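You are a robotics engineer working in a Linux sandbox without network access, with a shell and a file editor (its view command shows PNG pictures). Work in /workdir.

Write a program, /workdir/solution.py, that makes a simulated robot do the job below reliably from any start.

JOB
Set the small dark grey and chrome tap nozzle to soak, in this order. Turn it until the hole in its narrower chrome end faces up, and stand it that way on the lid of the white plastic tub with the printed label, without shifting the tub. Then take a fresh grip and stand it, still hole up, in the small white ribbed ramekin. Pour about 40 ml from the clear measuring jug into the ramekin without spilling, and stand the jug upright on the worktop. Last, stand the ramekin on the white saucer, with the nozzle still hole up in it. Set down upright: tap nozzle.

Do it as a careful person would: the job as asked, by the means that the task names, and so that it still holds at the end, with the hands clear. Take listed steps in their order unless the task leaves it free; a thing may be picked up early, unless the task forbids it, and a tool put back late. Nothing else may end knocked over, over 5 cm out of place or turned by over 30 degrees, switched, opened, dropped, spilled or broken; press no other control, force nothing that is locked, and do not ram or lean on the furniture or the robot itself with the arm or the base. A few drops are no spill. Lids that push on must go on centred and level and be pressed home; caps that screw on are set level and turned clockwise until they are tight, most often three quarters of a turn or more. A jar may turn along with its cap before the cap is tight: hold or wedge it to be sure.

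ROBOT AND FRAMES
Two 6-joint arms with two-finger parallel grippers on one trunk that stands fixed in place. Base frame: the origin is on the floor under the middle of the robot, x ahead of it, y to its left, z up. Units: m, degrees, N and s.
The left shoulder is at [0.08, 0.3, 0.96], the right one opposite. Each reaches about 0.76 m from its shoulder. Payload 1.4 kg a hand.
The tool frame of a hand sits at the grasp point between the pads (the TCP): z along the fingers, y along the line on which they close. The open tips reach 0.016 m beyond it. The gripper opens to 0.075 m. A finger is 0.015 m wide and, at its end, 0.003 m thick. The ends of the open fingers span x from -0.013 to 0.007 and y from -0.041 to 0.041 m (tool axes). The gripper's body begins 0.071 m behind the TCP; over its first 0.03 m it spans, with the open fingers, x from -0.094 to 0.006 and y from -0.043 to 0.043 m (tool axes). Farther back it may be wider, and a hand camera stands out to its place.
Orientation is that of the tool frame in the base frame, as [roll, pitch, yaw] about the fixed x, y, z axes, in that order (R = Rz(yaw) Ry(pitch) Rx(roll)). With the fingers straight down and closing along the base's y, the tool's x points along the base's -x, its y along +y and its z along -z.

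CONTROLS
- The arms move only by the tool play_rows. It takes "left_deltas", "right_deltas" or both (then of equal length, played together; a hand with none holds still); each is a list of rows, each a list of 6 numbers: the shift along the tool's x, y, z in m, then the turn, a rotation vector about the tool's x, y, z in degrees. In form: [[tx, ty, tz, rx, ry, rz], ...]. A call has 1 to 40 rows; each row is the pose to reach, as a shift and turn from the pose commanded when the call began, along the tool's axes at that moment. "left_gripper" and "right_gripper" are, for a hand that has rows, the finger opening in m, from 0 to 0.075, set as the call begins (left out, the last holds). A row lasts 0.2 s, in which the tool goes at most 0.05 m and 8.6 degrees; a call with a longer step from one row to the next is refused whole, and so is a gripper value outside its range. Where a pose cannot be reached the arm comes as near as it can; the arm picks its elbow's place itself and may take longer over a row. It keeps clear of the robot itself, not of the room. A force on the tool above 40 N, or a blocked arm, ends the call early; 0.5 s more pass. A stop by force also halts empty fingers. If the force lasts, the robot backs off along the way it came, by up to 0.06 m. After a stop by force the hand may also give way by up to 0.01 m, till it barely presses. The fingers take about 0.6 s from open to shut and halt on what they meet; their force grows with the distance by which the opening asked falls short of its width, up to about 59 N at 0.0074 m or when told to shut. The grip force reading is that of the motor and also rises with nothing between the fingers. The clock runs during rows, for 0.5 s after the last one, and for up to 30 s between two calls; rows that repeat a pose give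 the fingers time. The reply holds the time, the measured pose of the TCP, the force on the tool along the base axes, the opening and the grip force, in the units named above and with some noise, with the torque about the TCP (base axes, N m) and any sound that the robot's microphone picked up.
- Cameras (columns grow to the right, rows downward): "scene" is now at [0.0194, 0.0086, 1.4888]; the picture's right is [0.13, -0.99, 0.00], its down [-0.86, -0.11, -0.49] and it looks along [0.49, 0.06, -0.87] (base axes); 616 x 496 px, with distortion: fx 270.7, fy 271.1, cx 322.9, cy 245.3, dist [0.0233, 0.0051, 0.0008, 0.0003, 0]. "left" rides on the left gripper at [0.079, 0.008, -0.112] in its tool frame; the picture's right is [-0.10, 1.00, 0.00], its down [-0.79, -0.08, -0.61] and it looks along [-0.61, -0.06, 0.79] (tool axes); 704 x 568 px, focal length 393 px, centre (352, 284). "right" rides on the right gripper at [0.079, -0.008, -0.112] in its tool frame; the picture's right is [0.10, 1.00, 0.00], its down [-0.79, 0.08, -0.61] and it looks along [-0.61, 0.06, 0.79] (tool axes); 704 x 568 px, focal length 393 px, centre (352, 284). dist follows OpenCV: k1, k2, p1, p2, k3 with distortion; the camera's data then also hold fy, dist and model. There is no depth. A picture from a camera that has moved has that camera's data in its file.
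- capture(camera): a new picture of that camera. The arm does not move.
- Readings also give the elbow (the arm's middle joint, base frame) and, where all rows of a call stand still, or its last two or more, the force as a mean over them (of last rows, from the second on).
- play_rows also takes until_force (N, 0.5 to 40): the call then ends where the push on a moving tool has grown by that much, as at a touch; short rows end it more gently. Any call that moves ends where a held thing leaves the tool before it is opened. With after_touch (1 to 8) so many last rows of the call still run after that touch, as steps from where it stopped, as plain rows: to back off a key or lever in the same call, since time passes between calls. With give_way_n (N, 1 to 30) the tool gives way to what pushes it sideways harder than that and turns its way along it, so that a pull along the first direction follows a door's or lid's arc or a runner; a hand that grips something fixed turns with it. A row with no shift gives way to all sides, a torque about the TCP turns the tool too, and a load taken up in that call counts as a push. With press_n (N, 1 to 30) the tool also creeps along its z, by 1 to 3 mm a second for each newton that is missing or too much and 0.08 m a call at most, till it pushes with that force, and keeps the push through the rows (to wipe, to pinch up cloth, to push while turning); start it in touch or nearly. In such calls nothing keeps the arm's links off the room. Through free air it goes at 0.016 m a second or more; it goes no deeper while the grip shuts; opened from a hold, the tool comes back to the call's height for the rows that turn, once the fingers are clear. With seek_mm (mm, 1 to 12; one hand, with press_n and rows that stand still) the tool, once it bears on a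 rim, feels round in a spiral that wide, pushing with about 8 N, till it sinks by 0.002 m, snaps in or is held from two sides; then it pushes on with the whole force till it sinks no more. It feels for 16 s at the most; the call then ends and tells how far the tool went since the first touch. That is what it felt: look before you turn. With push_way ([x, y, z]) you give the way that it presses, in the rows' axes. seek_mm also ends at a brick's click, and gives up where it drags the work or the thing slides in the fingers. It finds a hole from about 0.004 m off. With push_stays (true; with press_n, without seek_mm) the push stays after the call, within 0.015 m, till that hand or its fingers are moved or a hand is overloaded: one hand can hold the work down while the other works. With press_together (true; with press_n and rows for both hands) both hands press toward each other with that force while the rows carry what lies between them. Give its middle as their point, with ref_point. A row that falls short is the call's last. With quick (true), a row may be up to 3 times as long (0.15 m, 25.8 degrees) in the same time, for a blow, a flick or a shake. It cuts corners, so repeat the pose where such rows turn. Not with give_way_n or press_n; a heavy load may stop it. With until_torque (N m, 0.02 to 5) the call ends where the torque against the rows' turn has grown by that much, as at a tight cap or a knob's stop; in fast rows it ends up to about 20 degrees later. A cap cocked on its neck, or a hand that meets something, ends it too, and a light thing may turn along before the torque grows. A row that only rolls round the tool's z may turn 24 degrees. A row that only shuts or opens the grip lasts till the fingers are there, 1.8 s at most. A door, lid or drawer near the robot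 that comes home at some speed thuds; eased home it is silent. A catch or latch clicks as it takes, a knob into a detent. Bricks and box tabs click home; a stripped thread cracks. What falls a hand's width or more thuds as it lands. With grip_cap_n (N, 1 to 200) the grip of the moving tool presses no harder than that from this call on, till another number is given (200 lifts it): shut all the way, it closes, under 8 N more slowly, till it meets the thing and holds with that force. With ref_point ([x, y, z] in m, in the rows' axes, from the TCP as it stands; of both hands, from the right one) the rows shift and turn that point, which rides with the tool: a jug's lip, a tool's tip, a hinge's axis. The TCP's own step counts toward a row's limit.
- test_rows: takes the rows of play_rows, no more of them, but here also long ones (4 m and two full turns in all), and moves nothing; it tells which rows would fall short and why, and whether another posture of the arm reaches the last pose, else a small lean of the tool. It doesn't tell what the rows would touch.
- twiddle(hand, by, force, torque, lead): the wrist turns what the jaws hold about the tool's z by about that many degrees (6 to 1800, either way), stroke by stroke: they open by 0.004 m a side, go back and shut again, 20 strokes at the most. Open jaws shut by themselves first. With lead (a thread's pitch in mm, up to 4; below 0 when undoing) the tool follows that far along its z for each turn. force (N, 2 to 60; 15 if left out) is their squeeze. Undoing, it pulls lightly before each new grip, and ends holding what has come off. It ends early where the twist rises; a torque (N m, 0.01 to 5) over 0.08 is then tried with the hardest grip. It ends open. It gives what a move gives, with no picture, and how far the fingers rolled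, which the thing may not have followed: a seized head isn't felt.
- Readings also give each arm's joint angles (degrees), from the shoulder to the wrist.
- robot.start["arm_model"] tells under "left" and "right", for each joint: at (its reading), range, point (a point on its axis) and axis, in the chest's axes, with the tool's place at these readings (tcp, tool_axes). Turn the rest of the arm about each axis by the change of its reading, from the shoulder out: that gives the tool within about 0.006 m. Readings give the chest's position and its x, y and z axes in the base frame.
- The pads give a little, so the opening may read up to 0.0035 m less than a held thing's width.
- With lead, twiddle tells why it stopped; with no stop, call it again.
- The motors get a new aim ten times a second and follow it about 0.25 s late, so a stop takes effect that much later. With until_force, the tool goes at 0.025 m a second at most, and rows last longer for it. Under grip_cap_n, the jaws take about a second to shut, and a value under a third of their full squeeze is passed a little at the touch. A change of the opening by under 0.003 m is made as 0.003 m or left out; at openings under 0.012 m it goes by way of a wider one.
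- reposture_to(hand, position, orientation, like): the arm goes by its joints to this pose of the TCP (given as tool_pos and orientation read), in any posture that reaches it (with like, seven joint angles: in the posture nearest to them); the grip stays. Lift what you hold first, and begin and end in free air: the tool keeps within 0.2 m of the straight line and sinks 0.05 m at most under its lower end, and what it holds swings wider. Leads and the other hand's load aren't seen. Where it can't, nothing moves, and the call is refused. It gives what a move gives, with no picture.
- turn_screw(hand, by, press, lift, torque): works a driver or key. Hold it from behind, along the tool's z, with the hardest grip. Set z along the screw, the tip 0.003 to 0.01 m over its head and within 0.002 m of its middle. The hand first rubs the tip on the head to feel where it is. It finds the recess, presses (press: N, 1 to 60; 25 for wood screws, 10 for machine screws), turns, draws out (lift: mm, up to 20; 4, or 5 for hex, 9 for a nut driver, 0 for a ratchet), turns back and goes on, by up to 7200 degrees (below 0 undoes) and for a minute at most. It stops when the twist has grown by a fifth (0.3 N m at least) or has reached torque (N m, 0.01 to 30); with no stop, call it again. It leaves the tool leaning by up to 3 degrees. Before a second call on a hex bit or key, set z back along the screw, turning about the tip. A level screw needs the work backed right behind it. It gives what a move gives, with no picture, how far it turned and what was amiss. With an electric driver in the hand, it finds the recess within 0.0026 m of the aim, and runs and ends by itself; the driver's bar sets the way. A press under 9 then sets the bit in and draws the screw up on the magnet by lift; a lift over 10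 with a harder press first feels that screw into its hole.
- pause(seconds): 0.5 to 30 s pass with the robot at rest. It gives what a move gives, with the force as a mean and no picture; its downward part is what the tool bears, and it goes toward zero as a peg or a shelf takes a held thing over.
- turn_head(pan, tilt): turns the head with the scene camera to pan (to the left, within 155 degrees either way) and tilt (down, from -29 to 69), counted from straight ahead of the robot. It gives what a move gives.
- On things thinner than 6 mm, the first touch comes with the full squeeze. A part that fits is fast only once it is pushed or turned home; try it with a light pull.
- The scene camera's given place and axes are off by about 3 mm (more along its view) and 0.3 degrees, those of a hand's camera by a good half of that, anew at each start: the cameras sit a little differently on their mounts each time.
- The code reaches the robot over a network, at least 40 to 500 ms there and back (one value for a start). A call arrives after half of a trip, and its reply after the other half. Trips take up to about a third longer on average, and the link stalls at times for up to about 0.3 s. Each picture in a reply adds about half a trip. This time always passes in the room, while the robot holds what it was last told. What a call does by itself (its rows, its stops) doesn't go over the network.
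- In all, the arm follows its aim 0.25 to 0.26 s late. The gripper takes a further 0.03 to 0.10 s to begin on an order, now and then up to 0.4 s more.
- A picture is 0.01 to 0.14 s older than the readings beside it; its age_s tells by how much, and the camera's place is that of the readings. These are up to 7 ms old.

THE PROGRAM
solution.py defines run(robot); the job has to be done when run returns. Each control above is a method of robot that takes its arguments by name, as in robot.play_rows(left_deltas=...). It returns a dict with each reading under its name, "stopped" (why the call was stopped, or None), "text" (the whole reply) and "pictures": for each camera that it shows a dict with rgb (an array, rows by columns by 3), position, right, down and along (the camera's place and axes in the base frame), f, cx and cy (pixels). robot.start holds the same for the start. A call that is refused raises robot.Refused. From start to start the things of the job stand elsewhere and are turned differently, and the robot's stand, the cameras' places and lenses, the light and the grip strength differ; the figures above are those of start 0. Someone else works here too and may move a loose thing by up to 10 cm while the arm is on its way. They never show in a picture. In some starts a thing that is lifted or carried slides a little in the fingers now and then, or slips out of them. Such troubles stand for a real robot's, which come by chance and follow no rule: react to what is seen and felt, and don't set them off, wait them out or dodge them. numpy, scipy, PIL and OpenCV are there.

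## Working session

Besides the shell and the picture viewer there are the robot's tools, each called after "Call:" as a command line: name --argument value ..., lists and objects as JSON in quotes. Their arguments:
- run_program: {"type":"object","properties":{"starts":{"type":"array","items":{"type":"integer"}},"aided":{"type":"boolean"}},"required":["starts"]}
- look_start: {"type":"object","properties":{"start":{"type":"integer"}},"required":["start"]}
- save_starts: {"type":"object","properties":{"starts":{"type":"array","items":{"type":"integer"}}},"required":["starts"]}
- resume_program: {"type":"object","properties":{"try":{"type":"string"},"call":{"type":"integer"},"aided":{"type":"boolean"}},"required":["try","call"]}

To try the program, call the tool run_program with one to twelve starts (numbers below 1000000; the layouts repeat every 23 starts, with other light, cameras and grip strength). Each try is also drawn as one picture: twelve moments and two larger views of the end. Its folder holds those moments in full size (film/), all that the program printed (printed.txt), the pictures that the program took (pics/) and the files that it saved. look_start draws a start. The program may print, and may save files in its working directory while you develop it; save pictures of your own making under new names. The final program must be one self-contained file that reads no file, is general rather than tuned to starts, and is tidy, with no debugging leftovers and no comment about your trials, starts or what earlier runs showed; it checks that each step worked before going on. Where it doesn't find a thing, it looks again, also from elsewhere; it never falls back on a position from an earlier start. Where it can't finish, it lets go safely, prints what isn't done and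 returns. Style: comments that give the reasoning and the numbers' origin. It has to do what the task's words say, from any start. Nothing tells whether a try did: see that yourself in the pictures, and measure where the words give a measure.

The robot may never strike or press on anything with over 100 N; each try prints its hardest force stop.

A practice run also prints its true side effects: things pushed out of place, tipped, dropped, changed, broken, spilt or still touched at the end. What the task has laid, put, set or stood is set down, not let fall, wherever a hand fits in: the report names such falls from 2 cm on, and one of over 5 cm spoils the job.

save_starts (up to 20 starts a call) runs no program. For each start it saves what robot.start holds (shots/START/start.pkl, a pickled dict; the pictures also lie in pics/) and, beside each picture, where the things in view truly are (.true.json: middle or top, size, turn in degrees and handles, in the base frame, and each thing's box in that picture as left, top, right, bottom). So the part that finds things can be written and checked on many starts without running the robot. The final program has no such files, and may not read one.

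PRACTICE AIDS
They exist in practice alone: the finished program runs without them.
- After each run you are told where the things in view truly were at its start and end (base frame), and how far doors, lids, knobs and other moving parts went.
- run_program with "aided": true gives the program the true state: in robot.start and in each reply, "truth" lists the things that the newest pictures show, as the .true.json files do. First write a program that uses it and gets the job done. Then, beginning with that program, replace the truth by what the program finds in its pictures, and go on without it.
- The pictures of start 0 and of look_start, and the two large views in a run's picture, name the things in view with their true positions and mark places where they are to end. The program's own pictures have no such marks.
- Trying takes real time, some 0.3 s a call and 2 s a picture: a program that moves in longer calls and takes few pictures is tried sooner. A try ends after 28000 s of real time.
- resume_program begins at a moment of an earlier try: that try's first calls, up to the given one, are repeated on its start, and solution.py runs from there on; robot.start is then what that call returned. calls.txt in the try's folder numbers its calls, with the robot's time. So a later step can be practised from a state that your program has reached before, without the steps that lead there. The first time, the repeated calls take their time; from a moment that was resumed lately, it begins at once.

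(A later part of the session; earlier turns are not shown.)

Call:
run_program --starts '[165,188,180,183,184,185,195,197,198,200,201,211]'

```text
start 165: the program ran to its end; ended at 572 s after 244 calls; force stops 0; side effects: none; picture: runs/047_start165/film.png
truly, at the start (base frame, m): tap nozzle middle [0.555, -0.302, 0.876], turned 159.0 degrees; tub lid middle [0.443, -0.069, 0.936], turned -71.0 degrees; ramekin top [0.549, 0.118, 0.858], turned 86.0 degrees; measuring jug middle [0.474, 0.292, 0.922], turned -33.0 degrees; ramekin middle [0.549, 0.118, 0.873], turned 86.0 degrees; right worktop top [0.72, -0.15, 0.85], turned -90.0 degrees; used saucer top [0.655, -0.065, 0.856], turned 111.0 degrees; noodle bowl middle [0.55, -0.3, 0.892], turned -90.0 degrees; scouring paste tub middle [0.443, -0.069, 0.896], turned -71.0 degrees; teaspoon middle [0.685, 0.205, 0.857], turned -68.0 degrees; top drawer middle [0.674, 0.25, 0.734], slid to 0.0 (shut 0.0, open 0.575); left food cupboard door middle [0.429, -0.251, 0.486], turned to 0.0 degrees (shut 0.0, open 108.0); saucer middle [0.655, -0.065, 0.86], turned 111.0 degrees; tumbler middle [0.715, 0.325, 0.896], turned -90.0 degrees; mug middle [0.695, 0.42, 0.897], turned 145.0 degrees
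truly, at the end (base frame, m): tap nozzle middle [0.658, -0.064, 0.895], turned -61.0 degrees; tub lid middle [0.443, -0.069, 0.936], turned -71.0 degrees; ramekin top [0.658, -0.067, 0.866], turned 81.0 degrees; measuring jug middle [0.468, 0.313, 0.922], turned 68.0 degrees; ramekin middle [0.658, -0.067, 0.881], turned 81.0 degrees; right worktop top [0.72, -0.15, 0.85], turned -90.0 degrees; used saucer top [0.655, -0.065, 0.856], turned 111.0 degrees
truly, parts that move: top drawer slides from 0 (shut) to 575 (open) mm: 0 at the start, 0 to 0 on the way, 0 at the end; left food cupboard door turns from 0 (shut) to 108 (open) degrees: 0 at the start, 0 to 0 on the way, 0 at the end; kettle switch turns from 0 (shut) to 14 (open) degrees: 0 at the start, 0 to 0 on the way, 0 at the end; kettle lid turns from 0 (shut) to 82 (open) degrees: -0 at the start, -0 to -0 on the way, -0 at the end; kitchen scale tare button slides from 0 (shut) to 2 (open) mm: -0 at the start, -0 to -0 on the way, -0 at the end; second drawer slides from 0 (shut) to 575 (open) mm: 0 at the start, 0 to 0 on the way, 0 at the end
211 poured 41.08800000000005 
244 Done: the nozzle soaks hole up in the ramekin on the saucer, in about 41 ml.

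start 188: the program ran to its end; ended at 620 s after 256 calls; force stops 0; side effects: none; picture: runs/047_start188/film.png
truly, at the start (base frame, m): tap nozzle middle [0.555, -0.302, 0.876], turned 159.0 degrees; tub lid middle [0.443, -0.069, 0.936], turned -71.0 degrees; ramekin top [0.549, 0.118, 0.858], turned 86.0 degrees; measuring jug middle [0.474, 0.292, 0.922], turned -33.0 degrees; ramekin middle [0.549, 0.118, 0.873], turned 86.0 degrees; right worktop top [0.72, -0.15, 0.85], turned -90.0 degrees; used saucer top [0.655, -0.065, 0.856], turned 111.0 degrees; noodle bowl middle [0.55, -0.3, 0.892], turned -90.0 degrees; scouring paste tub middle [0.443, -0.069, 0.896], turned -71.0 degrees; teaspoon middle [0.685, 0.205, 0.857], turned -68.0 degrees; top drawer middle [0.674, 0.25, 0.734], slid to 0.0 (shut 0.0, open 0.575); left food cupboard door middle [0.429, -0.251, 0.486], turned to 0.0 degrees (shut 0.0, open 108.0); saucer middle [0.655, -0.065, 0.86], turned 111.0 degrees; tumbler middle [0.715, 0.325, 0.896], turned -90.0 degrees; mug middle [0.695, 0.42, 0.897], turned 145.0 degrees
truly, at the end (base frame, m): tap nozzle middle [0.665, -0.057, 0.893], turned -59.0 degrees; tub lid middle [0.443, -0.069, 0.936], turned -71.0 degrees; ramekin top [0.654, -0.067, 0.864], turned 92.0 degrees; measuring jug middle [0.468, 0.313, 0.922], turned 70.0 degrees; ramekin middle [0.654, -0.067, 0.879], turned 92.0 degrees; right worktop top [0.72, -0.15, 0.85], turned -90.0 degrees; used saucer top [0.655, -0.065, 0.856], turned 111.0 degrees
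truly, parts that move: top drawer slides from 0 (shut) to 575 (open) mm: 0 at the start, 0 to 0 on the way, 0 at the end; left food cupboard door turns from 0 (shut) to 108 (open) degrees: 0 at the start, 0 to 0 on the way, 0 at the end; kettle switch turns from 0 (shut) to 14 (open) degrees: 0 at the start, 0 to 0 on the way, 0 at the end; kettle lid turns from 0 (shut) to 82 (open) degrees: -0 at the start, -0 to -0 on the way, -0 at the end; kitchen scale tare button slides from 0 (shut) to 2 (open) mm: -0 at the start, -0 to -0 on the way, -0 at the end; second drawer slides from 0 (shut) to 575 (open) mm: 0 at the start, 0 to 0 on the way, 0 at the end
220 poured 37.24800000000005 
256 Done: the nozzle soaks hole up in the ramekin on the saucer, in about 37 ml.

start 180: the program ran to its end; ended at 525 s after 247 calls; force stops 0; side effects: none; picture: runs/047_start180/film.png
truly, at the start (base frame, m): tap nozzle middle [0.555, -0.302, 0.876], turned 159.0 degrees; tub lid middle [0.532, -0.097, 0.936], turned 102.0 degrees; ramekin top [0.52, 0.043, 0.858], turned 58.0 degrees; measuring jug middle [0.5, 0.263, 0.922], turned -60.0 degrees; ramekin middle [0.52, 0.043, 0.873], turned 58.0 degrees; right worktop top [0.72, -0.15, 0.85], turned -90.0 degrees; used saucer top [0.699, -0.057, 0.856], turned -88.0 degrees; noodle bowl middle [0.55, -0.3, 0.892], turned -90.0 degrees; scouring paste tub middle [0.532, -0.097, 0.896], turned 102.0 degrees; top drawer middle [0.674, 0.25, 0.734], slid to 0.0 (shut 0.0, open 0.575); teaspoon middle [0.685, 0.205, 0.857], turned -68.0 degrees; tumbler middle [0.715, 0.325, 0.896], turned -90.0 degrees; mug middle [0.695, 0.42, 0.897], turned 145.0 degrees; left food cupboard door middle [0.429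, -0.251, 0.486], turned to 0.0 degrees (shut 0.0, open 108.0); sink plug middle [0.688, 0.533, 0.865], turned -90.0 degrees
truly, at the end (base frame, m): tap nozzle middle [0.706, -0.056, 0.895], turned -51.0 degrees; tub lid middle [0.532, -0.097, 0.936], turned 102.0 degrees; ramekin top [0.699, -0.051, 0.867], turned 61.0 degrees; measuring jug middle [0.504, 0.285, 0.922], turned 46.0 degrees; ramekin middle [0.699, -0.052, 0.882], turned 61.0 degrees; right worktop top [0.72, -0.15, 0.85], turned -90.0 degrees; used saucer top [0.699, -0.057, 0.856], turned -88.0 degrees
truly, parts that move: top drawer slides from 0 (shut) to 575 (open) mm: 0 at the start, 0 to 0 on the way, 0 at the end; left food cupboard door turns from 0 (shut) to 108 (open) degrees: 0 at the start, 0 to 0 on the way, 0 at the end; kettle switch turns from 0 (shut) to 14 (open) degrees: 0 at the start, 0 to 0 on the way, 0 at the end; kitchen scale tare button slides from 0 (shut) to 2 (open) mm: -0 at the start, -0 to -0 on the way, -0 at the end; kettle lid turns from 0 (shut) to 82 (open) degrees: -0 at the start, -0 to -0 on the way, -0 at the end; second drawer slides from 0 (shut) to 575 (open) mm: 0 at the start, 0 to 0 on the way, 0 at the end
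211 poured 40.12800000000005 
247 Done: the nozzle soaks hole up in the ramekin on the saucer, in about 40 ml.

start 183: the program ran to its end; ended at 510 s after 238 calls; force stops 0; side effects: none; picture: runs/047_start183/film.png
truly, at the start (base frame, m): tap nozzle middle [0.555, -0.302, 0.876], turned 159.0 degrees; tub lid middle [0.423, -0.109, 0.936], turned 118.0 degrees; ramekin top [0.512, 0.054, 0.858], turned 122.0 degrees; measuring jug middle [0.463, 0.276, 0.922], turned 160.0 degrees; ramekin middle [0.512, 0.054, 0.873], turned 122.0 degrees; right worktop top [0.72, -0.15, 0.85], turned -90.0 degrees; used saucer top [0.709, -0.09, 0.856], turned 118.0 degrees; scouring paste tub middle [0.423, -0.109, 0.896], turned 118.0 degrees; noodle bowl middle [0.55, -0.3, 0.892], turned -90.0 degrees; mug middle [0.695, 0.42, 0.897], turned 145.0 degrees; sink plug middle [0.688, 0.533, 0.865], turned -90.0 degrees; tumbler middle [0.715, 0.325, 0.896], turned -90.0 degrees; top drawer middle [0.674, 0.25, 0.734], slid to 0.0 (shut 0.0, open 0.575); teaspoon middle [0.685, 0.205, 0.857], turned -68.0 degrees; left food cupboard door middle [0.429, -0.251, 0.486], turned to 0.0 degrees (shut 0.0, open 108.0); second drawer middle [0.674, 0.25, 0.6], slid to 0.0 (shut 0.0, open 0.575)
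truly, at the end (base frame, m): tap nozzle middle [0.709, -0.092, 0.893], turned -52.0 degrees; tub lid middle [0.423, -0.109, 0.936], turned 118.0 degrees; ramekin top [0.708, -0.092, 0.864], turned 125.0 degrees; measuring jug middle [0.477, 0.292, 0.922], turned 95.0 degrees; ramekin middle [0.708, -0.092, 0.879], turned 125.0 degrees; right worktop top [0.72, -0.15, 0.85], turned -90.0 degrees; used saucer top [0.709, -0.09, 0.856], turned 118.0 degrees
truly, parts that move: top drawer slides from 0 (shut) to 575 (open) mm: 0 at the start, 0 to 0 on the way, 0 at the end; left food cupboard door turns from 0 (shut) to 108 (open) degrees: 0 at the start, 0 to 0 on the way, 0 at the end; second drawer slides from 0 (shut) to 575 (open) mm: 0 at the start, 0 to 0 on the way, 0 at the end; kettle switch turns from 0 (shut) to 14 (open) degrees: 0 at the start, 0 to 0 on the way, 0 at the end; kettle lid turns from 0 (shut) to 82 (open) degrees: -0 at the start, -0 to -0 on the way, -0 at the end; kitchen scale tare button slides from 0 (shut) to 2 (open) mm: -0 at the start, -0 to -0 on the way, -0 at the end
203 poured 39.16800000000005 
238 Done: the nozzle soaks hole up in the ramekin on the saucer, in about 39 ml.

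start 184: the program ran to its end; ended at 553 s after 250 calls; force stops 0; side effects: none; picture: runs/047_start184/film.png
truly, at the start (base frame, m): tap nozzle middle [0.555, -0.302, 0.876], turned 159.0 degrees; tub lid middle [0.483, -0.085, 0.936], turned 131.0 degrees; ramekin top [0.42, 0.084, 0.858], turned -98.0 degrees; measuring jug middle [0.507, 0.323, 0.922], turned -115.0 degrees; ramekin middle [0.42, 0.084, 0.873], turned -98.0 degrees; right worktop top [0.72, -0.15, 0.85], turned -90.0 degrees; used saucer top [0.662, -0.02, 0.856], turned -91.0 degrees; noodle bowl middle [0.55, -0.3, 0.892], turned -90.0 degrees; scouring paste tub middle [0.483, -0.085, 0.896], turned 131.0 degrees; top drawer middle [0.674, 0.25, 0.734], slid to 0.0 (shut 0.0, open 0.575); teaspoon middle [0.685, 0.205, 0.857], turned -68.0 degrees; tumbler middle [0.715, 0.325, 0.896], turned -90.0 degrees; mug middle [0.695, 0.42, 0.897], turned 145.0 degrees; left food cupboard door middle [0.429, -0.251, 0.486], turned to 0.0 degrees (shut 0.0, open 108.0)
truly, at the end (base frame, m): tap nozzle middle [0.663, -0.018, 0.895], turned -56.0 degrees; tub lid middle [0.483, -0.085, 0.936], turned 131.0 degrees; ramekin top [0.668, -0.018, 0.867], turned -104.0 degrees; measuring jug middle [0.504, 0.351, 0.922], turned 139.0 degrees; ramekin middle [0.667, -0.018, 0.882], turned -104.0 degrees; right worktop top [0.72, -0.15, 0.85], turned -90.0 degrees
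truly, parts that move: top drawer slides from 0 (shut) to 575 (open) mm: 0 at the start, 0 to 0 on the way, 0 at the end; left food cupboard door turns from 0 (shut) to 108 (open) degrees: 0 at the start, 0 to 0 on the way, 0 at the end; kettle switch turns from 0 (shut) to 14 (open) degrees: 0 at the start, 0 to 0 on the way, 0 at the end; kettle lid turns from 0 (shut) to 82 (open) degrees: -0 at the start, -0 to -0 on the way, -0 at the end; kitchen scale tare button slides from 0 (shut) to 2 (open) mm: -0 at the start, -0 to -0 on the way, -0 at the end; second drawer slides from 0 (shut) to 575 (open) mm: 0 at the start, 0 to 0 on the way, 0 at the end
213 poured 41.08800000000005 
250 Done: the nozzle soaks hole up in the ramekin on the saucer, in about 41 ml.

start 185: the program ran to its end; ended at 574 s after 242 calls; force stops 0; side effects: none; picture: runs/047_start185/film.png
truly, at the start (base frame, m): tap nozzle middle [0.555, -0.302, 0.876], turned 159.0 degrees; tub lid middle [0.541, -0.116, 0.936], turned -11.0 degrees; ramekin top [0.525, 0.018, 0.858], turned 83.0 degrees; measuring jug middle [0.458, 0.299, 0.922], turned -83.0 degrees; ramekin middle [0.525, 0.018, 0.873], turned 83.0 degrees; right worktop top [0.72, -0.15, 0.85], turned -90.0 degrees; used saucer top [0.68, 0.0, 0.856], turned -90.0 degrees; noodle bowl middle [0.55, -0.3, 0.892], turned -90.0 degrees; scouring paste tub middle [0.541, -0.116, 0.896], turned -11.0 degrees; teaspoon middle [0.685, 0.205, 0.857], turned -68.0 degrees; top drawer middle [0.674, 0.25, 0.734], slid to 0.0 (shut 0.0, open 0.575); left food cupboard door middle [0.429, -0.251, 0.486], turned to 0.0 degrees (shut 0.0, open 108.0); tumbler middle [0.715, 0.325, 0.896], turned -90.0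 degrees; mug middle [0.695, 0.42, 0.897], turned 145.0 degrees
truly, at the end (base frame, m): tap nozzle middle [0.682, 0.001, 0.893], turned -50.0 degrees; tub lid middle [0.541, -0.116, 0.936], turned -11.0 degrees; ramekin top [0.681, -0.002, 0.864], turned 89.0 degrees; measuring jug middle [0.444, 0.333, 0.922], turned 153.0 degrees; ramekin middle [0.681, -0.002, 0.879], turned 89.0 degrees; right worktop top [0.72, -0.15, 0.85], turned -90.0 degrees; used saucer top [0.68, 0.0, 0.856], turned -90.0 degrees
truly, parts that move: top drawer slides from 0 (shut) to 575 (open) mm: 0 at the start, 0 to 0 on the way, 0 at the end; left food cupboard door turns from 0 (shut) to 108 (open) degrees: 0 at the start, 0 to 0 on the way, 0 at the end; kettle switch turns from 0 (shut) to 14 (open) degrees: 0 at the start, 0 to 0 on the way, 0 at the end; kitchen scale tare button slides from 0 (shut) to 2 (open) mm: -0 at the start, -0 to -0 on the way, -0 at the end; kettle lid turns from 0 (shut) to 82 (open) degrees: -0 at the start, -0 to -0 on the way, -0 at the end; second drawer slides from 0 (shut) to 575 (open) mm: 0 at the start, 0 to 0 on the way, 0 at the end
210 poured 41.08800000000005 
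242 Done: the nozzle soaks hole up in the ramekin on the saucer, in about 41 ml.

start 195: the program ran to its end; ended at 532 s after 235 calls; force stops 0; side effects: none; picture: runs/047_start195/film.png
truly, at the start (base frame, m): tap nozzle middle [0.555, -0.302, 0.876], turned 159.0 degrees; tub lid middle [0.537, -0.038, 0.936], turned -77.0 degrees; ramekin top [0.416, 0.074, 0.858], turned 5.0 degrees; measuring jug middle [0.472, 0.28, 0.922], turned -160.0 degrees; ramekin middle [0.416, 0.074, 0.873], turned 5.0 degrees; right worktop top [0.72, -0.15, 0.85], turned -90.0 degrees; used saucer top [0.723, -0.094, 0.856], turned -171.0 degrees; noodle bowl middle [0.55, -0.3, 0.892], turned -90.0 degrees; mug middle [0.695, 0.42, 0.897], turned 145.0 degrees; sink plug middle [0.688, 0.533, 0.865], turned -90.0 degrees; tumbler middle [0.715, 0.325, 0.896], turned -90.0 degrees; scouring paste tub middle [0.537, -0.038, 0.896], turned -77.0 degrees; top drawer middle [0.674, 0.25, 0.734], slid to 0.0 (shut 0.0, open 0.575); teaspoon middle [0.685, 0.205, 0.857], turned -68.0 degrees; left food cupboard door middle [0.429, -0.251, 0.486], turned to 0.0 degrees (shut 0.0, open 108.0); second drawer middle [0.674, 0.25, 0.6], slid to 0.0 (shut 0.0, open 0.575)
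truly, at the end (base frame, m): tap nozzle middle [0.725, -0.097, 0.895], turned -38.0 degrees; tub lid middle [0.537, -0.038, 0.936], turned -77.0 degrees; ramekin top [0.726, -0.094, 0.866], turned 7.0 degrees; measuring jug middle [0.49, 0.298, 0.922], turned 100.0 degrees; ramekin middle [0.725, -0.094, 0.881], turned 7.0 degrees; right worktop top [0.72, -0.15, 0.85], turned -90.0 degrees; used saucer top [0.723, -0.095, 0.856], turned -170.0 degrees
truly, parts that move: top drawer slides from 0 (shut) to 575 (open) mm: 0 at the start, 0 to 0 on the way, 0 at the end; left food cupboard door turns from 0 (shut) to 108 (open) degrees: 0 at the start, 0 to 0 on the way, 0 at the end; second drawer slides from 0 (shut) to 575 (open) mm: 0 at the start, 0 to 0 on the way, 0 at the end; kettle switch turns from 0 (shut) to 14 (open) degrees: 0 at the start, 0 to 0 on the way, 0 at the end; kitchen scale tare button slides from 0 (shut) to 2 (open) mm: -0 at the start, -0 to -0 on the way, -0 at the end; kettle lid turns from 0 (shut) to 82 (open) degrees: -0 at the start, -0 to -0 on the way, -0 at the end
200 poured 40.12800000000005 
235 Done: the nozzle soaks hole up in the ramekin on the saucer, in about 40 ml.

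start 197: the program ran to its end; ended at 637 s after 244 calls; force stops 0; side effects: none; picture: runs/047_start197/film.png
truly, at the start (base frame, m): tap nozzle middle [0.555, -0.302, 0.876], turned 159.0 degrees; tub lid middle [0.494, -0.118, 0.936], turned 167.0 degrees; ramekin top [0.546, 0.066, 0.858], turned -178.0 degrees; measuring jug middle [0.476, 0.331, 0.922], turned 161.0 degrees; ramekin middle [0.546, 0.066, 0.873], turned -178.0 degrees; right worktop top [0.72, -0.15, 0.85], turned -90.0 degrees; used saucer top [0.68, 0.0, 0.856], turned -90.0 degrees; noodle bowl middle [0.55, -0.3, 0.892], turned -90.0 degrees; scouring paste tub middle [0.494, -0.118, 0.896], turned 167.0 degrees; teaspoon middle [0.685, 0.205, 0.857], turned -68.0 degrees; top drawer middle [0.674, 0.25, 0.734], slid to 0.0 (shut 0.0, open 0.575); left food cupboard door middle [0.429, -0.251, 0.486], turned to 0.0 degrees (shut 0.0, open 108.0); tumbler middle [0.715, 0.325, 0.896], turned -90.0 degrees; mug middle [0.695, 0.42, 0.897], turned 145.0 degrees
truly, at the end (base frame, m): tap nozzle middle [0.685, 0.0, 0.896], turned -59.0 degrees; tub lid middle [0.494, -0.118, 0.936], turned 167.0 degrees; ramekin top [0.685, 0.001, 0.867], turned -175.0 degrees; measuring jug middle [0.473, 0.328, 0.922], turned 161.0 degrees; ramekin middle [0.684, 0.001, 0.882], turned -175.0 degrees; right worktop top [0.72, -0.15, 0.85], turned -90.0 degrees; used saucer top [0.68, 0.0, 0.856], turned -90.0 degrees
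truly, parts that move: top drawer slides from 0 (shut) to 575 (open) mm: 0 at the start, 0 to 0 on the way, 0 at the end; left food cupboard door turns from 0 (shut) to 108 (open) degrees: 0 at the start, 0 to 0 on the way, 0 at the end; kettle switch turns from 0 (shut) to 14 (open) degrees: 0 at the start, 0 to 0 on the way, 0 at the end; kettle lid turns from 0 (shut) to 82 (open) degrees: -0 at the start, -0 to -0 on the way, -0 at the end; kitchen scale tare button slides from 0 (shut) to 2 (open) mm: -0 at the start, -0 to -0 on the way, -0 at the end; second drawer slides from 0 (shut) to 575 (open) mm: 0 at the start, 0 to 0 on the way, 0 at the end
190 poured 38.20800000000005 
240 Trouble (check the result): the right hand can't get a view.
244 Done: the nozzle soaks hole up in the ramekin on the saucer, in about 38 ml.

start 198: the program ran to its end; ended at 643 s after 277 calls; force stops 0; side effects: none; picture: runs/047_start198/film.png
truly, at the start (base frame, m): tap nozzle middle [0.555, -0.352, 0.876], turned 159.0 degrees; tub lid middle [0.486, -0.092, 0.936], turned 33.0 degrees; ramekin top [0.485, 0.031, 0.858], turned 94.0 degrees; measuring jug middle [0.489, 0.195, 0.922], turned -165.0 degrees; ramekin middle [0.485, 0.031, 0.873], turned 94.0 degrees; right worktop top [0.72, -0.2, 0.85], turned -90.0 degrees; used saucer top [0.677, -0.099, 0.856], turned 175.0 degrees; noodle bowl middle [0.55, -0.35, 0.892], turned -90.0 degrees; scouring paste tub middle [0.486, -0.092, 0.896], turned 33.0 degrees; mug middle [0.695, 0.37, 0.897], turned 145.0 degrees; top drawer middle [0.674, 0.2, 0.734], slid to 0.0 (shut 0.0, open 0.575); tumbler middle [0.715, 0.275, 0.896], turned -90.0 degrees; left food cupboard door middle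 [0.429, -0.301, 0.486], turned to 0.0 degrees (shut 0.0, open 108.0); teaspoon middle [0.685, 0.155, 0.857], turned -68.0 degrees; saucer middle [0.677, -0.099, 0.86], turned 175.0 degrees; sink plug middle [0.688, 0.483, 0.865], turned -90.0 degrees
truly, at the end (base frame, m): tap nozzle middle [0.68, -0.101, 0.893], turned -67.0 degrees; tub lid middle [0.486, -0.092, 0.936], turned 33.0 degrees; ramekin top [0.678, -0.1, 0.864], turned 96.0 degrees; measuring jug middle [0.494, 0.216, 0.922], turned 115.0 degrees; ramekin middle [0.678, -0.1, 0.879], turned 96.0 degrees; right worktop top [0.72, -0.2, 0.85], turned -90.0 degrees; used saucer top [0.677, -0.099, 0.856], turned 175.0 degrees
truly, parts that move: top drawer slides from 0 (shut) to 575 (open) mm: 0 at the start, 0 to 0 on the way, 0 at the end; left food cupboard door turns from 0 (shut) to 108 (open) degrees: 0 at the start, 0 to 0 on the way, 0 at the end; kettle switch turns from 0 (shut) to 14 (open) degrees: 0 at the start, 0 to 0 on the way, 0 at the end; kettle lid turns from 0 (shut) to 82 (open) degrees: -0 at the start, -0 to -0 on the way, -0 at the end; kitchen scale tare button slides from 0 (shut) to 2 (open) mm: -0 at the start, -0 to -0 on the way, -0 at the end; electric pot heat dial turns from 210 (shut) to 0 (open) degrees: 210 at the start, 210 to 210 on the way, 210 at the end; second drawer slides from 0 (shut) to 575 (open) mm: 0 at the start, 0 to 0 on the way, 0 at the end
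48 Trouble (stand the nozzle hole up on the tub's lid): the right arm can't reach where it has to.
244 poured 42.04800000000005 
277 Done: the nozzle soaks hole up in the ramekin on the saucer, in about 42 ml.

start 200: the program ran to its end; ended at 551 s after 255 calls; force stops 0; side effects: none; picture: runs/047_start200/film.png
truly, at the start (base frame, m): tap nozzle middle [0.555, -0.202, 0.876], turned 159.0 degrees; tub lid middle [0.457, -0.028, 0.936], turned 160.0 degrees; ramekin top [0.508, 0.109, 0.858], turned 105.0 degrees; measuring jug middle [0.479, 0.277, 0.922], turned 106.0 degrees; ramekin middle [0.508, 0.109, 0.873], turned 105.0 degrees; right worktop top [0.72, -0.05, 0.85], turned -90.0 degrees; used saucer top [0.672, 0.0, 0.856], turned -15.0 degrees; noodle bowl middle [0.55, -0.2, 0.892], turned -90.0 degrees; scouring paste tub middle [0.457, -0.028, 0.896], turned 160.0 degrees; rice bowl middle [0.52, -0.61, 0.884], turned -90.0 degrees; teaspoon middle [0.685, 0.305, 0.857], turned -68.0 degrees; top drawer middle [0.674, 0.35, 0.734], slid to 0.0 (shut 0.0, open 0.575); tumbler middle [0.715, 0.425, 0.896], turned -90.0 degrees; left food cupboard door middle [0.429, -0.151, 0.486], turned to 0.0 degrees (shut 0.0, open 108.0)
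truly, at the end (base frame, m): tap nozzle middle [0.678, 0.001, 0.896], turned -46.0 degrees; tub lid middle [0.457, -0.028, 0.936], turned 160.0 degrees; ramekin top [0.683, 0.001, 0.868], turned 115.0 degrees; measuring jug middle [0.478, 0.28, 0.922], turned 105.0 degrees; ramekin middle [0.682, 0.001, 0.882], turned 115.0 degrees; right worktop top [0.72, -0.05, 0.85], turned -90.0 degrees; used saucer top [0.672, 0.0, 0.856], turned -15.0 degrees
truly, parts that move: top drawer slides from 0 (shut) to 575 (open) mm: 0 at the start, 0 to 0 on the way, 0 at the end; left food cupboard door turns from 0 (shut) to 108 (open) degrees: 0 at the start, 0 to 0 on the way, 0 at the end; kettle switch turns from 0 (shut) to 14 (open) degrees: 0 at the start, 0 to 0 on the way, 0 at the end; kettle lid turns from 0 (shut) to 82 (open) degrees: -0 at the start, -0 to -0 on the way, -0 at the end; kitchen scale tare button slides from 0 (shut) to 2 (open) mm: -0 at the start, -0 to -0 on the way, -0 at the end; second drawer slides from 0 (shut) to 575 (open) mm: 0 at the start, 0 to 0 on the way, 0 at the end
113 Trouble (pour 40 ml into the ramekin and stand the jug up): the jug is not where it was.
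222 poured 39.16800000000005 
255 Done: the nozzle soaks hole up in the ramekin on the saucer, in about 39 ml.

start 201: the program ran to its end; ended at 1418 s after 476 calls; force stops 0; side effects: none; picture: runs/047_start201/film.png
truly, at the start (base frame, m): tap nozzle middle [0.555, -0.302, 0.876], turned 159.0 degrees; tub lid middle [0.534, -0.132, 0.936], turned -153.0 degrees; ramekin top [0.423, 0.042, 0.858], turned 169.0 degrees; measuring jug middle [0.531, 0.289, 0.922], turned -89.0 degrees; ramekin middle [0.423, 0.042, 0.873], turned 169.0 degrees; right worktop top [0.72, -0.15, 0.85], turned -90.0 degrees; used saucer top [0.709, -0.055, 0.856], turned 4.0 degrees; noodle bowl middle [0.55, -0.3, 0.892], turned -90.0 degrees; scouring paste tub middle [0.534, -0.132, 0.896], turned -153.0 degrees; top drawer middle [0.674, 0.25, 0.734], slid to 0.0 (shut 0.0, open 0.575); teaspoon middle [0.685, 0.205, 0.857], turned -68.0 degrees; tumbler middle [0.715, 0.325, 0.896], turned -90.0 degrees; mug middle [0.695, 0.42, 0.897], turned 145.0 degrees; left food cupboard door middle [0.429, -0.251, 0.486], turned to 0.0 degrees (shut 0.0, open 108.0); sink plug middle [0.688, 0.533, 0.865], turned -90.0 degrees
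truly, at the end (base frame, m): tap nozzle middle [0.542, -0.269, 0.892], turned 15.0 degrees; tub lid middle [0.534, -0.132, 0.936], turned -153.0 degrees; ramekin top [0.465, 0.083, 0.858], turned 171.0 degrees; measuring jug middle [0.531, 0.289, 0.922], turned -89.0 degrees; ramekin middle [0.465, 0.083, 0.873], turned 171.0 degrees; right worktop top [0.72, -0.15, 0.85], turned -90.0 degrees; used saucer top [0.709, -0.055, 0.856], turned 4.0 degrees; teaspoon middle [0.685, 0.205, 0.857], turned -68.0 degrees; saucer middle [0.709, -0.055, 0.86], turned 4.0 degrees
truly, parts that move: top drawer slides from 0 (shut) to 575 (open) mm: 0 at the start, 0 to 0 on the way, 0 at the end; left food cupboard door turns from 0 (shut) to 108 (open) degrees: 0 at the start, 0 to 0 on the way, 0 at the end; kettle switch turns from 0 (shut) to 14 (open) degrees: 0 at the start, 0 to 0 on the way, 0 at the end; kitchen scale tare button slides from 0 (shut) to 2 (open) mm: -0 at the start, -0 to -0 on the way, -0 at the end; kettle lid turns from 0 (shut) to 82 (open) degrees: -0 at the start, -0 to -0 on the way, -0 at the end; electric pot heat dial turns from 210 (shut) to 0 (open) degrees: 210 at the start, 210 to 210 on the way, 210 at the end; second drawer slides from 0 (shut) to 575 (open) mm: 0 at the start, 0 to 0 on the way, 0 at the end
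39 Trouble (stand the nozzle hole up on the tub's lid): the nozzle slipped out of the right hand.
103 Trouble (stand the nozzle hole up on the tub's lid): can't find the nozzle.
167 Trouble (stand the nozzle hole up on the tub's lid): can't find the nozzle.
228 Trouble (stand the nozzle hole up on the tub's lid): can't find the nozzle.
289 Trouble (stand the nozzle hole up on the tub's lid): can't find the nozzle.
350 Trouble (stand the nozzle hole up on the tub's lid): can't find the nozzle.
411 Trouble (stand the nozzle hole up on the tub's lid): can't find the nozzle.
475 Trouble (stand the nozzle hole up on the tub's lid): can't find the nozzle.
476 Not done: stand the nozzle hole up on the tub's lid; stand the nozzle in the ramekin; pour 40 ml into the ramekin and stand the jug up; stand the ramekin on the saucer; check the result.

start 211: the program ran to its end; ended at 579 s after 249 calls; force stops 0; side effects: none; picture: runs/047_start211/film.png
truly, at the start (base frame, m): tap nozzle middle [0.555, -0.302, 0.876], turned 159.0 degrees; tub lid middle [0.443, -0.069, 0.936], turned -71.0 degrees; ramekin top [0.549, 0.118, 0.858], turned 86.0 degrees; measuring jug middle [0.474, 0.292, 0.922], turned -33.0 degrees; ramekin middle [0.549, 0.118, 0.873], turned 86.0 degrees; right worktop top [0.72, -0.15, 0.85], turned -90.0 degrees; used saucer top [0.655, -0.065, 0.856], turned 111.0 degrees; noodle bowl middle [0.55, -0.3, 0.892], turned -90.0 degrees; scouring paste tub middle [0.443, -0.069, 0.896], turned -71.0 degrees; teaspoon middle [0.685, 0.205, 0.857], turned -68.0 degrees; top drawer middle [0.674, 0.25, 0.734], slid to 0.0 (shut 0.0, open 0.575); left food cupboard door middle [0.429, -0.251, 0.486], turned to 0.0 degrees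 (shut 0.0, open 108.0); saucer middle [0.655, -0.065, 0.86], turned 111.0 degrees; tumbler middle [0.715, 0.325, 0.896], turned -90.0 degrees; mug middle [0.695, 0.42, 0.897], turned 145.0 degrees
truly, at the end (base frame, m): tap nozzle middle [0.661, -0.048, 0.895], turned -66.0 degrees; tub lid middle [0.443, -0.069, 0.936], turned -71.0 degrees; ramekin top [0.659, -0.067, 0.866], turned 82.0 degrees; measuring jug middle [0.468, 0.312, 0.922], turned 69.0 degrees; ramekin middle [0.658, -0.067, 0.881], turned 82.0 degrees; right worktop top [0.72, -0.15, 0.85], turned -90.0 degrees; used saucer top [0.656, -0.065, 0.856], turned 111.0 degrees
truly, parts that move: top drawer slides from 0 (shut) to 575 (open) mm: 0 at the start, 0 to 0 on the way, 0 at the end; left food cupboard door turns from 0 (shut) to 108 (open) degrees: 0 at the start, 0 to 0 on the way, 0 at the end; kettle switch turns from 0 (shut) to 14 (open) degrees: 0 at the start, 0 to 0 on the way, 0 at the end; kettle lid turns from 0 (shut) to 82 (open) degrees: -0 at the start, -0 to -0 on the way, -0 at the end; kitchen scale tare button slides from 0 (shut) to 2 (open) mm: -0 at the start, -0 to -0 on the way, -0 at the end; second drawer slides from 0 (shut) to 575 (open) mm: 0 at the start, 0 to 0 on the way, 0 at the end
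214 poured 40.12800000000005 
249 Done: the nozzle soaks hole up in the ramekin on the saucer, in about 40 ml.
```

```bash
cd /workdir; cp final12.py solution.py; sed -n 1,400p runs/047_start201/dbg.txt | awk '$1<=104' | cut -c1-230 | tail -50; sed -n 175,402p src/p6_nozzle.py
```

```text
14   jug? [ 0.5325  0.3049 -1.5727] 0.7333333333333333
20   jug [ 0.5314  0.3049 -1.5331] 0.8666666666666667 0.3333333333333333 
30 nozzle bowl [ 0.5482 -0.2995  0.857 ] [(np.float64(0.31), array([ 0.5399, -0.3074,  0.0235])), (np.float64(0.83), array([ 0.5522, -0.3016, -1.675 ]))] 
30 plan 70.0 180.0 9.0 0.0 0.7071067811921239 0.9282560636339491
36   at [-0.2854 -1.1209 -0.2874] [-0.1593  0.0608 -0.2592] [ 0.5552 -0.2727  0.8785] 
37 gap 0.0313 
39 Trouble (stand the nozzle hole up on the tub's lid): the nozzle slipped out of the right hand.
46 nozzle bowl [ 0.5473 -0.2998  0.857 ] [(np.float64(0.33), array([ 0.5322, -0.283 ,  0.0124])), (np.float64(0.53), array([ 0.5442, -0.2964,  0.7224]))] 
49 nozzle bowl [ 0.5476 -0.2997  0.857 ] [(np.float64(0.35), array([ 0.5588, -0.2772,  0.0152])), (np.float64(0.49), array([ 0.5461, -0.2802, -0.7192]))] 
52 nozzle None [ 0.555  -0.2885  0.85  ] [(np.float64(0.4), array([ 0.5406, -0.2793, -0.007 ])), (np.float64(0.35), array([ 0.5431, -0.2758,  2.5091]))] 
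55 nozzle tub [ 0.532 -0.131  0.945] [(0.0, None), (0.0, None)] 
58 nozzle tub [ 0.532 -0.131  0.945] [(0.0, None), (0.0, None)] 
61 nozzle None [ 0.415  -0.2885  0.85  ] [(np.float64(0.22), array([ 0.3609, -0.2072, -0.0185])), (np.float64(0.28), array([ 0.376 , -0.1985,  2.5872]))] 
64 nozzle None [ 0.555  -0.4285  0.85  ] [(np.float64(0.23), array([ 0.6277, -0.3869, -0.0019])), (np.float64(0.31), array([ 0.6259, -0.3878,  1.0857]))] 
67 nozzle None [ 0.555  -0.1485  0.85  ] [(np.float64(0.28), array([ 0.6006, -0.1419,  0.0005])), (np.float64(0.47), array([ 0.6301, -0.1429,  1.193 ]))] 
70 nozzle None [ 0.415  -0.4285  0.85  ] [(np.float64(0.33), array([ 0.3529, -0.4372, -0.0126])), (np.float64(0.3), array([ 0.3666, -0.4327, -1.8479]))] 
73 nozzle None [ 0.415  -0.1485  0.85  ] [(np.float64(0.31), array([ 0.3514, -0.0587, -0.0209])), (np.float64(0.25), array([ 0.3381, -0.067 , -3.1211]))] 
76 nozzle saucer [ 0.707  -0.0547  0.856 ] [(0.0, None), (np.float64(0.31), array([ 0.7478, -0.0159,  3.0021]))] 
79 nozzle saucer [ 0.7071 -0.0547  0.856 ] [(0.0, None), (np.float64(0.33), array([ 0.7522, -0.0153,  3.0037]))] 
82 nozzle None [ 0.555  -0.5685  0.85  ] [(np.float64(0.3), array([ 0.6202, -0.6563, -0.0031])), (np.float64(0.44), array([ 0.6467, -0.6266, -0.9446]))] 
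85 nozzle None [ 0.555  -0.0085  0.85  ] [(np.float64(0.19), array([ 0.6464,  0.0167, -0.0003])), (np.float64(0.29), array([ 0.5907, -0.0578,  0.0253]))] 
91 nozzle ramekin [0.4635 0.0843 0.858 ] [(np.float64(0.46), array([0.446 , 0.0946, 0.0046])), (np.float64(0.38), array([0.4662, 0.1004, 0.4232]))] 
94 nozzle ramekin [0.4634 0.0844 0.858 ] [(np.float64(0.53), array([0.4697, 0.0769, 0.008 ])), (np.float64(0.48), array([ 0.4569,  0.0937, -1.4673]))] 
97 nozzle None [ 0.415  -0.5685  0.85  ] [(np.float64(0.25), array([ 0.5064, -0.6476, -0.0005])), (np.float64(0.31), array([ 0.4708, -0.6576, -0.6508]))] 
100 nozzle None [ 0.415  -0.0085  0.85  ] [(np.float64(0.32), array([0.3537, 0.0265, 0.0085])), (np.float64(0.34), array([ 0.4474,  0.0212, -1.9163]))] 
103 nozzle None [0.415  0.1315 0.85  ] [(np.float64(0.39), array([0.4304, 0.1359, 0.0035])), (np.float64(0.3), array([0.3746, 0.1969, 2.0143]))] 
103 Trouble (stand the nozzle hole up on the tub's lid): can't find the nozzle.
# ---------------------------------------------------------------- the nozzle

NOZZLE_GAP = 0.044  # 6 mm to spare on each side of the thread
THREAD = shift(0.047 * Z)  # where the pads take the nozzle
LEEWAY = {"bowl": 0.026, "ramekin": 0.021, "tub": 0.04, "saucer": 0.056}  # how far off each one's middle it can rest


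def nozzle_grip(around, pitch, roll, lying):
    """A grip on the thread, in the nozzle's frame."""
    # A dish lets the tips reach only 6 mm past a lying nozzle's axis. A standing one is taken twice as deep.
    return THREAD @ pointing(around, pitch, roll) @ shift([0, 0, -0.01] if lying else [0.003, 0, -0.004])


def peer(rig, hand, point, distance):
    """Look down at a point of the worktop, from where the vessels hide least. Returns the picture, or None."""
    world = rig.world
    poses, cost = rig.vantages(hand, point + 0.02 * Z, distance, -10 * DEG)
    comfort = rig.comfort(hand, poses, OPEN, 0.07)
    if comfort.max() < 0.5:
        return None
    sight = origin(poses @ world.mounts[hand]) - point
    hidden = 0.04 - world.room(point + np.linspace(0.1, 0.7, 9)[:, None] * sight[:, None], 0.0, ["nozzle", "worktop"])
    rig.travel(hand, poses[np.argmin(cost + 10 * np.maximum(0.5 - comfort, 0) + 30 * np.maximum(hidden, 0))], gap=OPEN)
    view = rig.view(hand)
    world.see(view)
    return view


def nozzle_views(rig, hand):
    """Pictures of where the nozzle may be, the nearest to its last place first.

    Each comes with what would bear the nozzle there, and with the middle and half width of the region.
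    """
    world = rig.world
    last = world.where("nozzle" if "nozzle" in world.floor else "bowl")
    tiles = places_about(last * [1, 1, 0] + WORKTOP * Z, 0.42, 0.14)
    tiles = tiles[(np.abs(tiles - WORK_AREA[0])[:, :2] < WORK_AREA[1]).all(1)]
    tiles = tiles[tiles[:, 0] < 0.7]  # farther out the hand could not point down at it
    # The third number counts as that much nearer: what bore the nozzle last comes first, and vessels before worktop.
    regions = [(host, seat(world, host), 1.0 if host == world.host else 0.05) for host in RINGS]
    regions += [(None, tile, -0.01) for tile in tiles]
    for host, middle, _ in sorted(regions, key=lambda region: np.linalg.norm((region[1] - last)[:2]) - region[2]):
        if host:
            for distance, pitch in ((0.22, 20 * DEG), (0.2, 2 * DEG)):
                view = visit(rig, hand, host, distance, pitch)
                yield view, host, seat(world, host), LEEWAY[host]
        elif view := peer(rig, hand, middle, 0.27):
            yield view, None, middle, 0.09
            # Its band may be hidden or in shadow, but the chrome glints: by about 0.8, as little else does.
            spots = places_about(middle, 0.16, 0.004)
            busy = sample(blur(glints(world, view), 8), view.project(spots + 0.02 * Z))
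            if busy.max() > 0.72 and (view := peer(rig, hand, spots[busy.argmax()], 0.24)):
                yield view, None, spots[busy.argmax()], 0.05


def locate_nozzle(rig, hand):
    """Find the nozzle, and whether it stands or lies."""
    world = rig.world

    def credit(host, place, lying):
        """A worse fit will do for what is known already, the more so once drops may break up its outline."""
        if place is None or not host or (host, lying) != (world.host, world.lying):
            return 0.0
        return 0.22 if world.water and np.linalg.norm(place[:2] - world.where("nozzle")[:2]) < 0.01 else 0.07

    def best_fit(view, host, middle, half):
        found = [(*find_nozzle(world, view, host, middle, half, lying), lying) for lying in (False, True)]
        if DEBUG: print('nozzle', host, middle, [(round(f[0], 2), f[1]) for f in found], SHOW('nozzle'))
        return max(((fits + credit(host, place, lying), place, lying) for fits, place, lying in found),
                   key=lambda entry: entry[0])

    for view, host, middle, half in nozzle_views(rig, hand):
        fits, place, lying = best_fit(view, host, middle, half)
        found = fits > 0.67  # right fits reach 0.74 and more, those in the wrong attitude 0.65 at most
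        if host is None and fits > 0.47:  # gleams on the worktop may pass for it, but they don't stay put
            middle = np.append(place[:2], WORKTOP)
            view = peer(rig, hand, middle, 0.19) or view
            fits, place, lying = best_fit(view, None, middle, 0.03)
            found = fits > 0.535 and np.linalg.norm(place[:2] - middle[:2]) < 0.01
        if found:
            world.host, world.lying = host, lying
            world.put("nozzle", place, middle[2])
            world.see(view, "nozzle")
            return
    raise Trouble("can't find the nozzle")


def standing_poses(rig, hand, point, grips, leans=(0, 3, 6)):
    """For each grip that points along x, the best tool pose to stand the nozzle at a point, and its comfort."""
    # The nozzle may lean a little as it is let go, if that eases the wrist: it topples only from 35 degrees.
    sides, leans = grid(np.arange(-180, 180, 6) * DEG, np.array(leans) * DEG)
    feet = raised_by(0.018 * np.sin(np.abs(leans)), shift(point) @ spin(Z, sides))
    poses = feet @ spin(Y, leans) @ grips[:, None]
    ways = np.stack([poses, raised_by(0.05, poses), drawn_back(0.03, poses)], -3)
    comfort = np.minimum(rig.comfort(hand, ways[..., 1:, :, :], NOZZLE_GAP, 0.02, ["nozzle"]).min(-1),
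                         rig.comfort(hand, poses, NOZZLE_GAP, 0.008, ["nozzle"]))
    aside = np.abs(wrap(sides - azimuth_of(point - arm_base(hand))))
    best = np.argmax(comfort - 0.1 * aside - 3 * np.abs(leans), -1)
    return poses[np.arange(len(best)), best], comfort[np.arange(len(best)), best]


def nozzle_comfort(rig, hand, poses, gap, host=None):
    """How well the open hand can come to the nozzle in each of these poses."""
    ways = drawn_back([0, 0.025, 0.05], poses[..., None, :, :])
    if host:  # a dish leaves little room
        return rig.comfort(hand, ways, gap, 0.004, ["nozzle"]).min(-1)
    # Beside a vessel its thin rim could pass between the hand's balls, unless these keep 4 mm away.
    return 1.5 * rig.comfort(hand, ways, gap, 0.012, ["nozzle"]).min(-1) - 0.5


def plan_nozzle(rig, hand, point):
    """A grip that suits both taking the nozzle and standing it at a point.

    Returns its comfort, the grip to come with, and the grip as it will be once the jaws have shut.
    """
    world = rig.world
    # In the bowl the hand can only slant with its slim camera side toward the wall, hence both rolls.
    pitch, roll = grid(np.arange(40, 96, 5) * DEG, [0, np.pi]) if world.lying else grid(np.arange(20, 61, 5) * DEG, [0])
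    stand = standing_poses(rig, hand, point, nozzle_grip(0 * pitch, pitch, roll, world.lying))[1]
    if world.lying:  # the jaws turn it into line as they shut, so the hand may come a little askew
        around, skew = grid(np.arange(-42, 43, 3) * DEG, np.array([0, -10, 10]) * DEG)
    else:
        around, skew = grid(np.arange(-180, 180, 10) * DEG, [0.0])
    nozzle = world.pose("nozzle")
    grips = nozzle_grip(around, pitch[:, None], roll[:, None], world.lying)
    poses = spin(Z, skew, origin(nozzle @ THREAD)) @ nozzle @ grips
    take = nozzle_comfort(rig, hand, poses, NOZZLE_GAP, world.host)
    aside = around if world.lying else wrap(azimuth_of(poses[..., :3, 2]) - azimuth_of(origin(nozzle) - arm_base(hand)))
    cost = np.abs(skew) + 0.1 * np.abs(aside) + 0.2 * np.abs(pitch - 35 * DEG)[:, None]
    comfort = np.minimum(take, stand[:, None])
    k, n = np.unravel_index(np.argmax(comfort - cost), cost.shape)
    if DEBUG: print('plan', pitch[k] / DEG, roll[k] / DEG, around[n] / DEG, skew[n] / DEG, take[k, n], stand[k])
    return comfort[k, n], inverse(nozzle) @ poses[k, n], grips[k, n]


def lying_places(rig, hand):
    """Where the nozzle could be laid for a good grip on its thread: (host, its height, poses, their merits)."""
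    world = rig.world
    spots = places_about(WORK_AREA[0] - 0.1 * X, (0.08, 0.3), 0.04)  # off the front edge and the clutter
    spots = spots[world.room(spots[:, None], 0.05, ["nozzle", "worktop"]) > 0]
    around, pitch, roll = grid(np.array([-20, 0, 20]) * DEG, np.array([55, 70]) * DEG, [0, np.pi])
    for host, cost in (("bowl", 0.0), (None, 0.1), ("tub", 0.5)):  # off the tub's lid it might roll
        points = seat(world, host)[None] if host else spots
        places = (shift(points)[:, None] @ spin(Z, np.arange(-180, 180, 15) * DEG) @ LYING).reshape(-1, 4, 4)
        later = nozzle_comfort(rig, hand, places[:, None] @ nozzle_grip(around, pitch, roll, True), NOZZLE_GAP, host)
        good = later.max(-1) > 0.5
        if good.any():
            far = np.linalg.norm(origin(places[good]) - world.where("nozzle"), axis=1)
            yield host, points[0, 2], places[good], -cost - far


def free_nozzle(rig, hand):
    """Lay a nozzle anew that lies too awkwardly to be stood up, taking it by its thread, its band or its two ends."""
    world = rig.world
    nozzle = world.pose("nozzle")
    ways = [(height, width, pitch, roll) for height, width in ((0.047, 0.032), (0.01, 0.04))
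            for pitch in np.arange(50, 131, 10) * DEG for roll in (0, np.pi)]
    ways += [(NOZZLE_LENGTH / 2, NOZZLE_LENGTH, np.pi / 2, roll) for roll in (-np.pi / 2, np.pi / 2)]
    around, skew = grid(np.arange(-60, 61, 10) * DEG, np.arange(-30, 31, 15) * DEG)
    targets, plans = list(lying_places(rig, hand)), []
    for height, width, pitch, roll in ways:
        pads = shift(height * Z)
        grips = pads @ pointing(around, pitch, roll) @ shift(-0.01 * Z)
        poses = spin(Z, skew, origin(nozzle @ pads)) @ nozzle @ grips
        take = nozzle_comfort(rig, hand, poses, width + 0.012, world.host)
        take = np.where(take > 0.1, take - 0.2 * np.abs(around) - np.abs(skew), -np.inf)
        k = take.argmax()
        for host, floor, places, merits in targets * bool(np.isfinite(take[k])):
            rolled = places @ spin(Z, np.arange(-40, 41, 20) * DEG - around[k])[:, None]  # it is round, after all
            put = nozzle_comfort(rig, hand, rolled @ grips[k], width + 0.016, host)
            put = np.where(put > 0.1, put + merits, -np.inf)
            plans.append((take[k] + put.max(), inverse(nozzle) @ poses[k], grips[k], width,
                          rolled.reshape(-1, 4, 4)[put.argmax()], floor, host))
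    if not any(np.isfinite(plan[0]) for plan in plans):
        raise Trouble("no grip on the nozzle can be reached")
    _, grip, aligned, width, place, floor, host = max(plans, key=lambda plan: plan[0])
    if DEBUG: print('free', width, host, origin(place), place[:3, 2])
    reach_for(rig, hand, "nozzle", grip, width + 0.012, drawn_back)
    rig.take(hand, "nozzle", (width - 0.005, width + 0.004), 40, inverse(aligned))
    world.host = None
    rig.withdraw(hand, 0.04)
    rig.travel(hand, drawn_back(0.04, place @ aligned), CALM)
    if host and not in_place(rig, hand, host):
        raise Trouble(f"the {host} is not where it was")
    rig.set_down(hand, place, floor)
    world.host = host


def stand_nozzle(rig, target):
    """Take the nozzle from where it is, and stand it hole up on the tub or in the ramekin."""
    world, hand = rig.world, "right"
    rig.park("left")
    orient(rig, hand)
    visit(rig, hand, target)
    locate_nozzle(rig, hand)
    if world.lying and target != "tub":  # the grip that turns it up would not fit into the ramekin
        stand_nozzle(rig, "tub")
    comfort, grip, aligned = plan_nozzle(rig, hand, seat(world, target))
    if comfort < 0.1 and world.lying:
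        free_nozzle(rig, hand)
        locate_nozzle(rig, hand)
        comfort, grip, aligned = plan_nozzle(rig, hand, seat(world, target))
    if comfort < 0.1:
        raise Trouble("no grip on the nozzle can be reached")
    reach_for(rig, hand, "nozzle", grip, NOZZLE_GAP, drawn_back)
    rig.take(hand, "nozzle", (0.028, 0.035), 40, inverse(aligned))
    world.host = None
    rig.withdraw(hand, 0.04) if world.lying else rig.lift(hand, 0.03)

    def standing():
        grip = inverse(rig.held[hand][1])
        grip = spin(Z, -azimuth_of(grip[:3, 2])) @ grip
        return standing_poses(rig, hand, seat(world, target), grip[None], range(-15, 16, 3))[0][0]

    for _ in range(3):
        rig.travel(hand, raised_by(0.05, standing()), CALM)
        if in_place(rig, hand, target):
            break
        if not spot(rig, rig.view("scene"), target):
            visit(rig, hand, target)
    else:
        raise Trouble(f"the {target} won't stay put")
    rig.check_hold(hand, rig.view(hand))
    if DEBUG: print('  est', origin(rig.load(hand) @ shift(0.029 * Z)), angle_between(rig.load(hand)[:3, 2], Z) / DEG, SHOW('nozzle'))
    rig.set_down(hand, standing() @ rig.held[hand][1], seat(world, target)[2])
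    if DEBUG: print('left', SHOW('nozzle', target))
    locate_nozzle(rig, hand)
    if world.host != target or world.lying:
```

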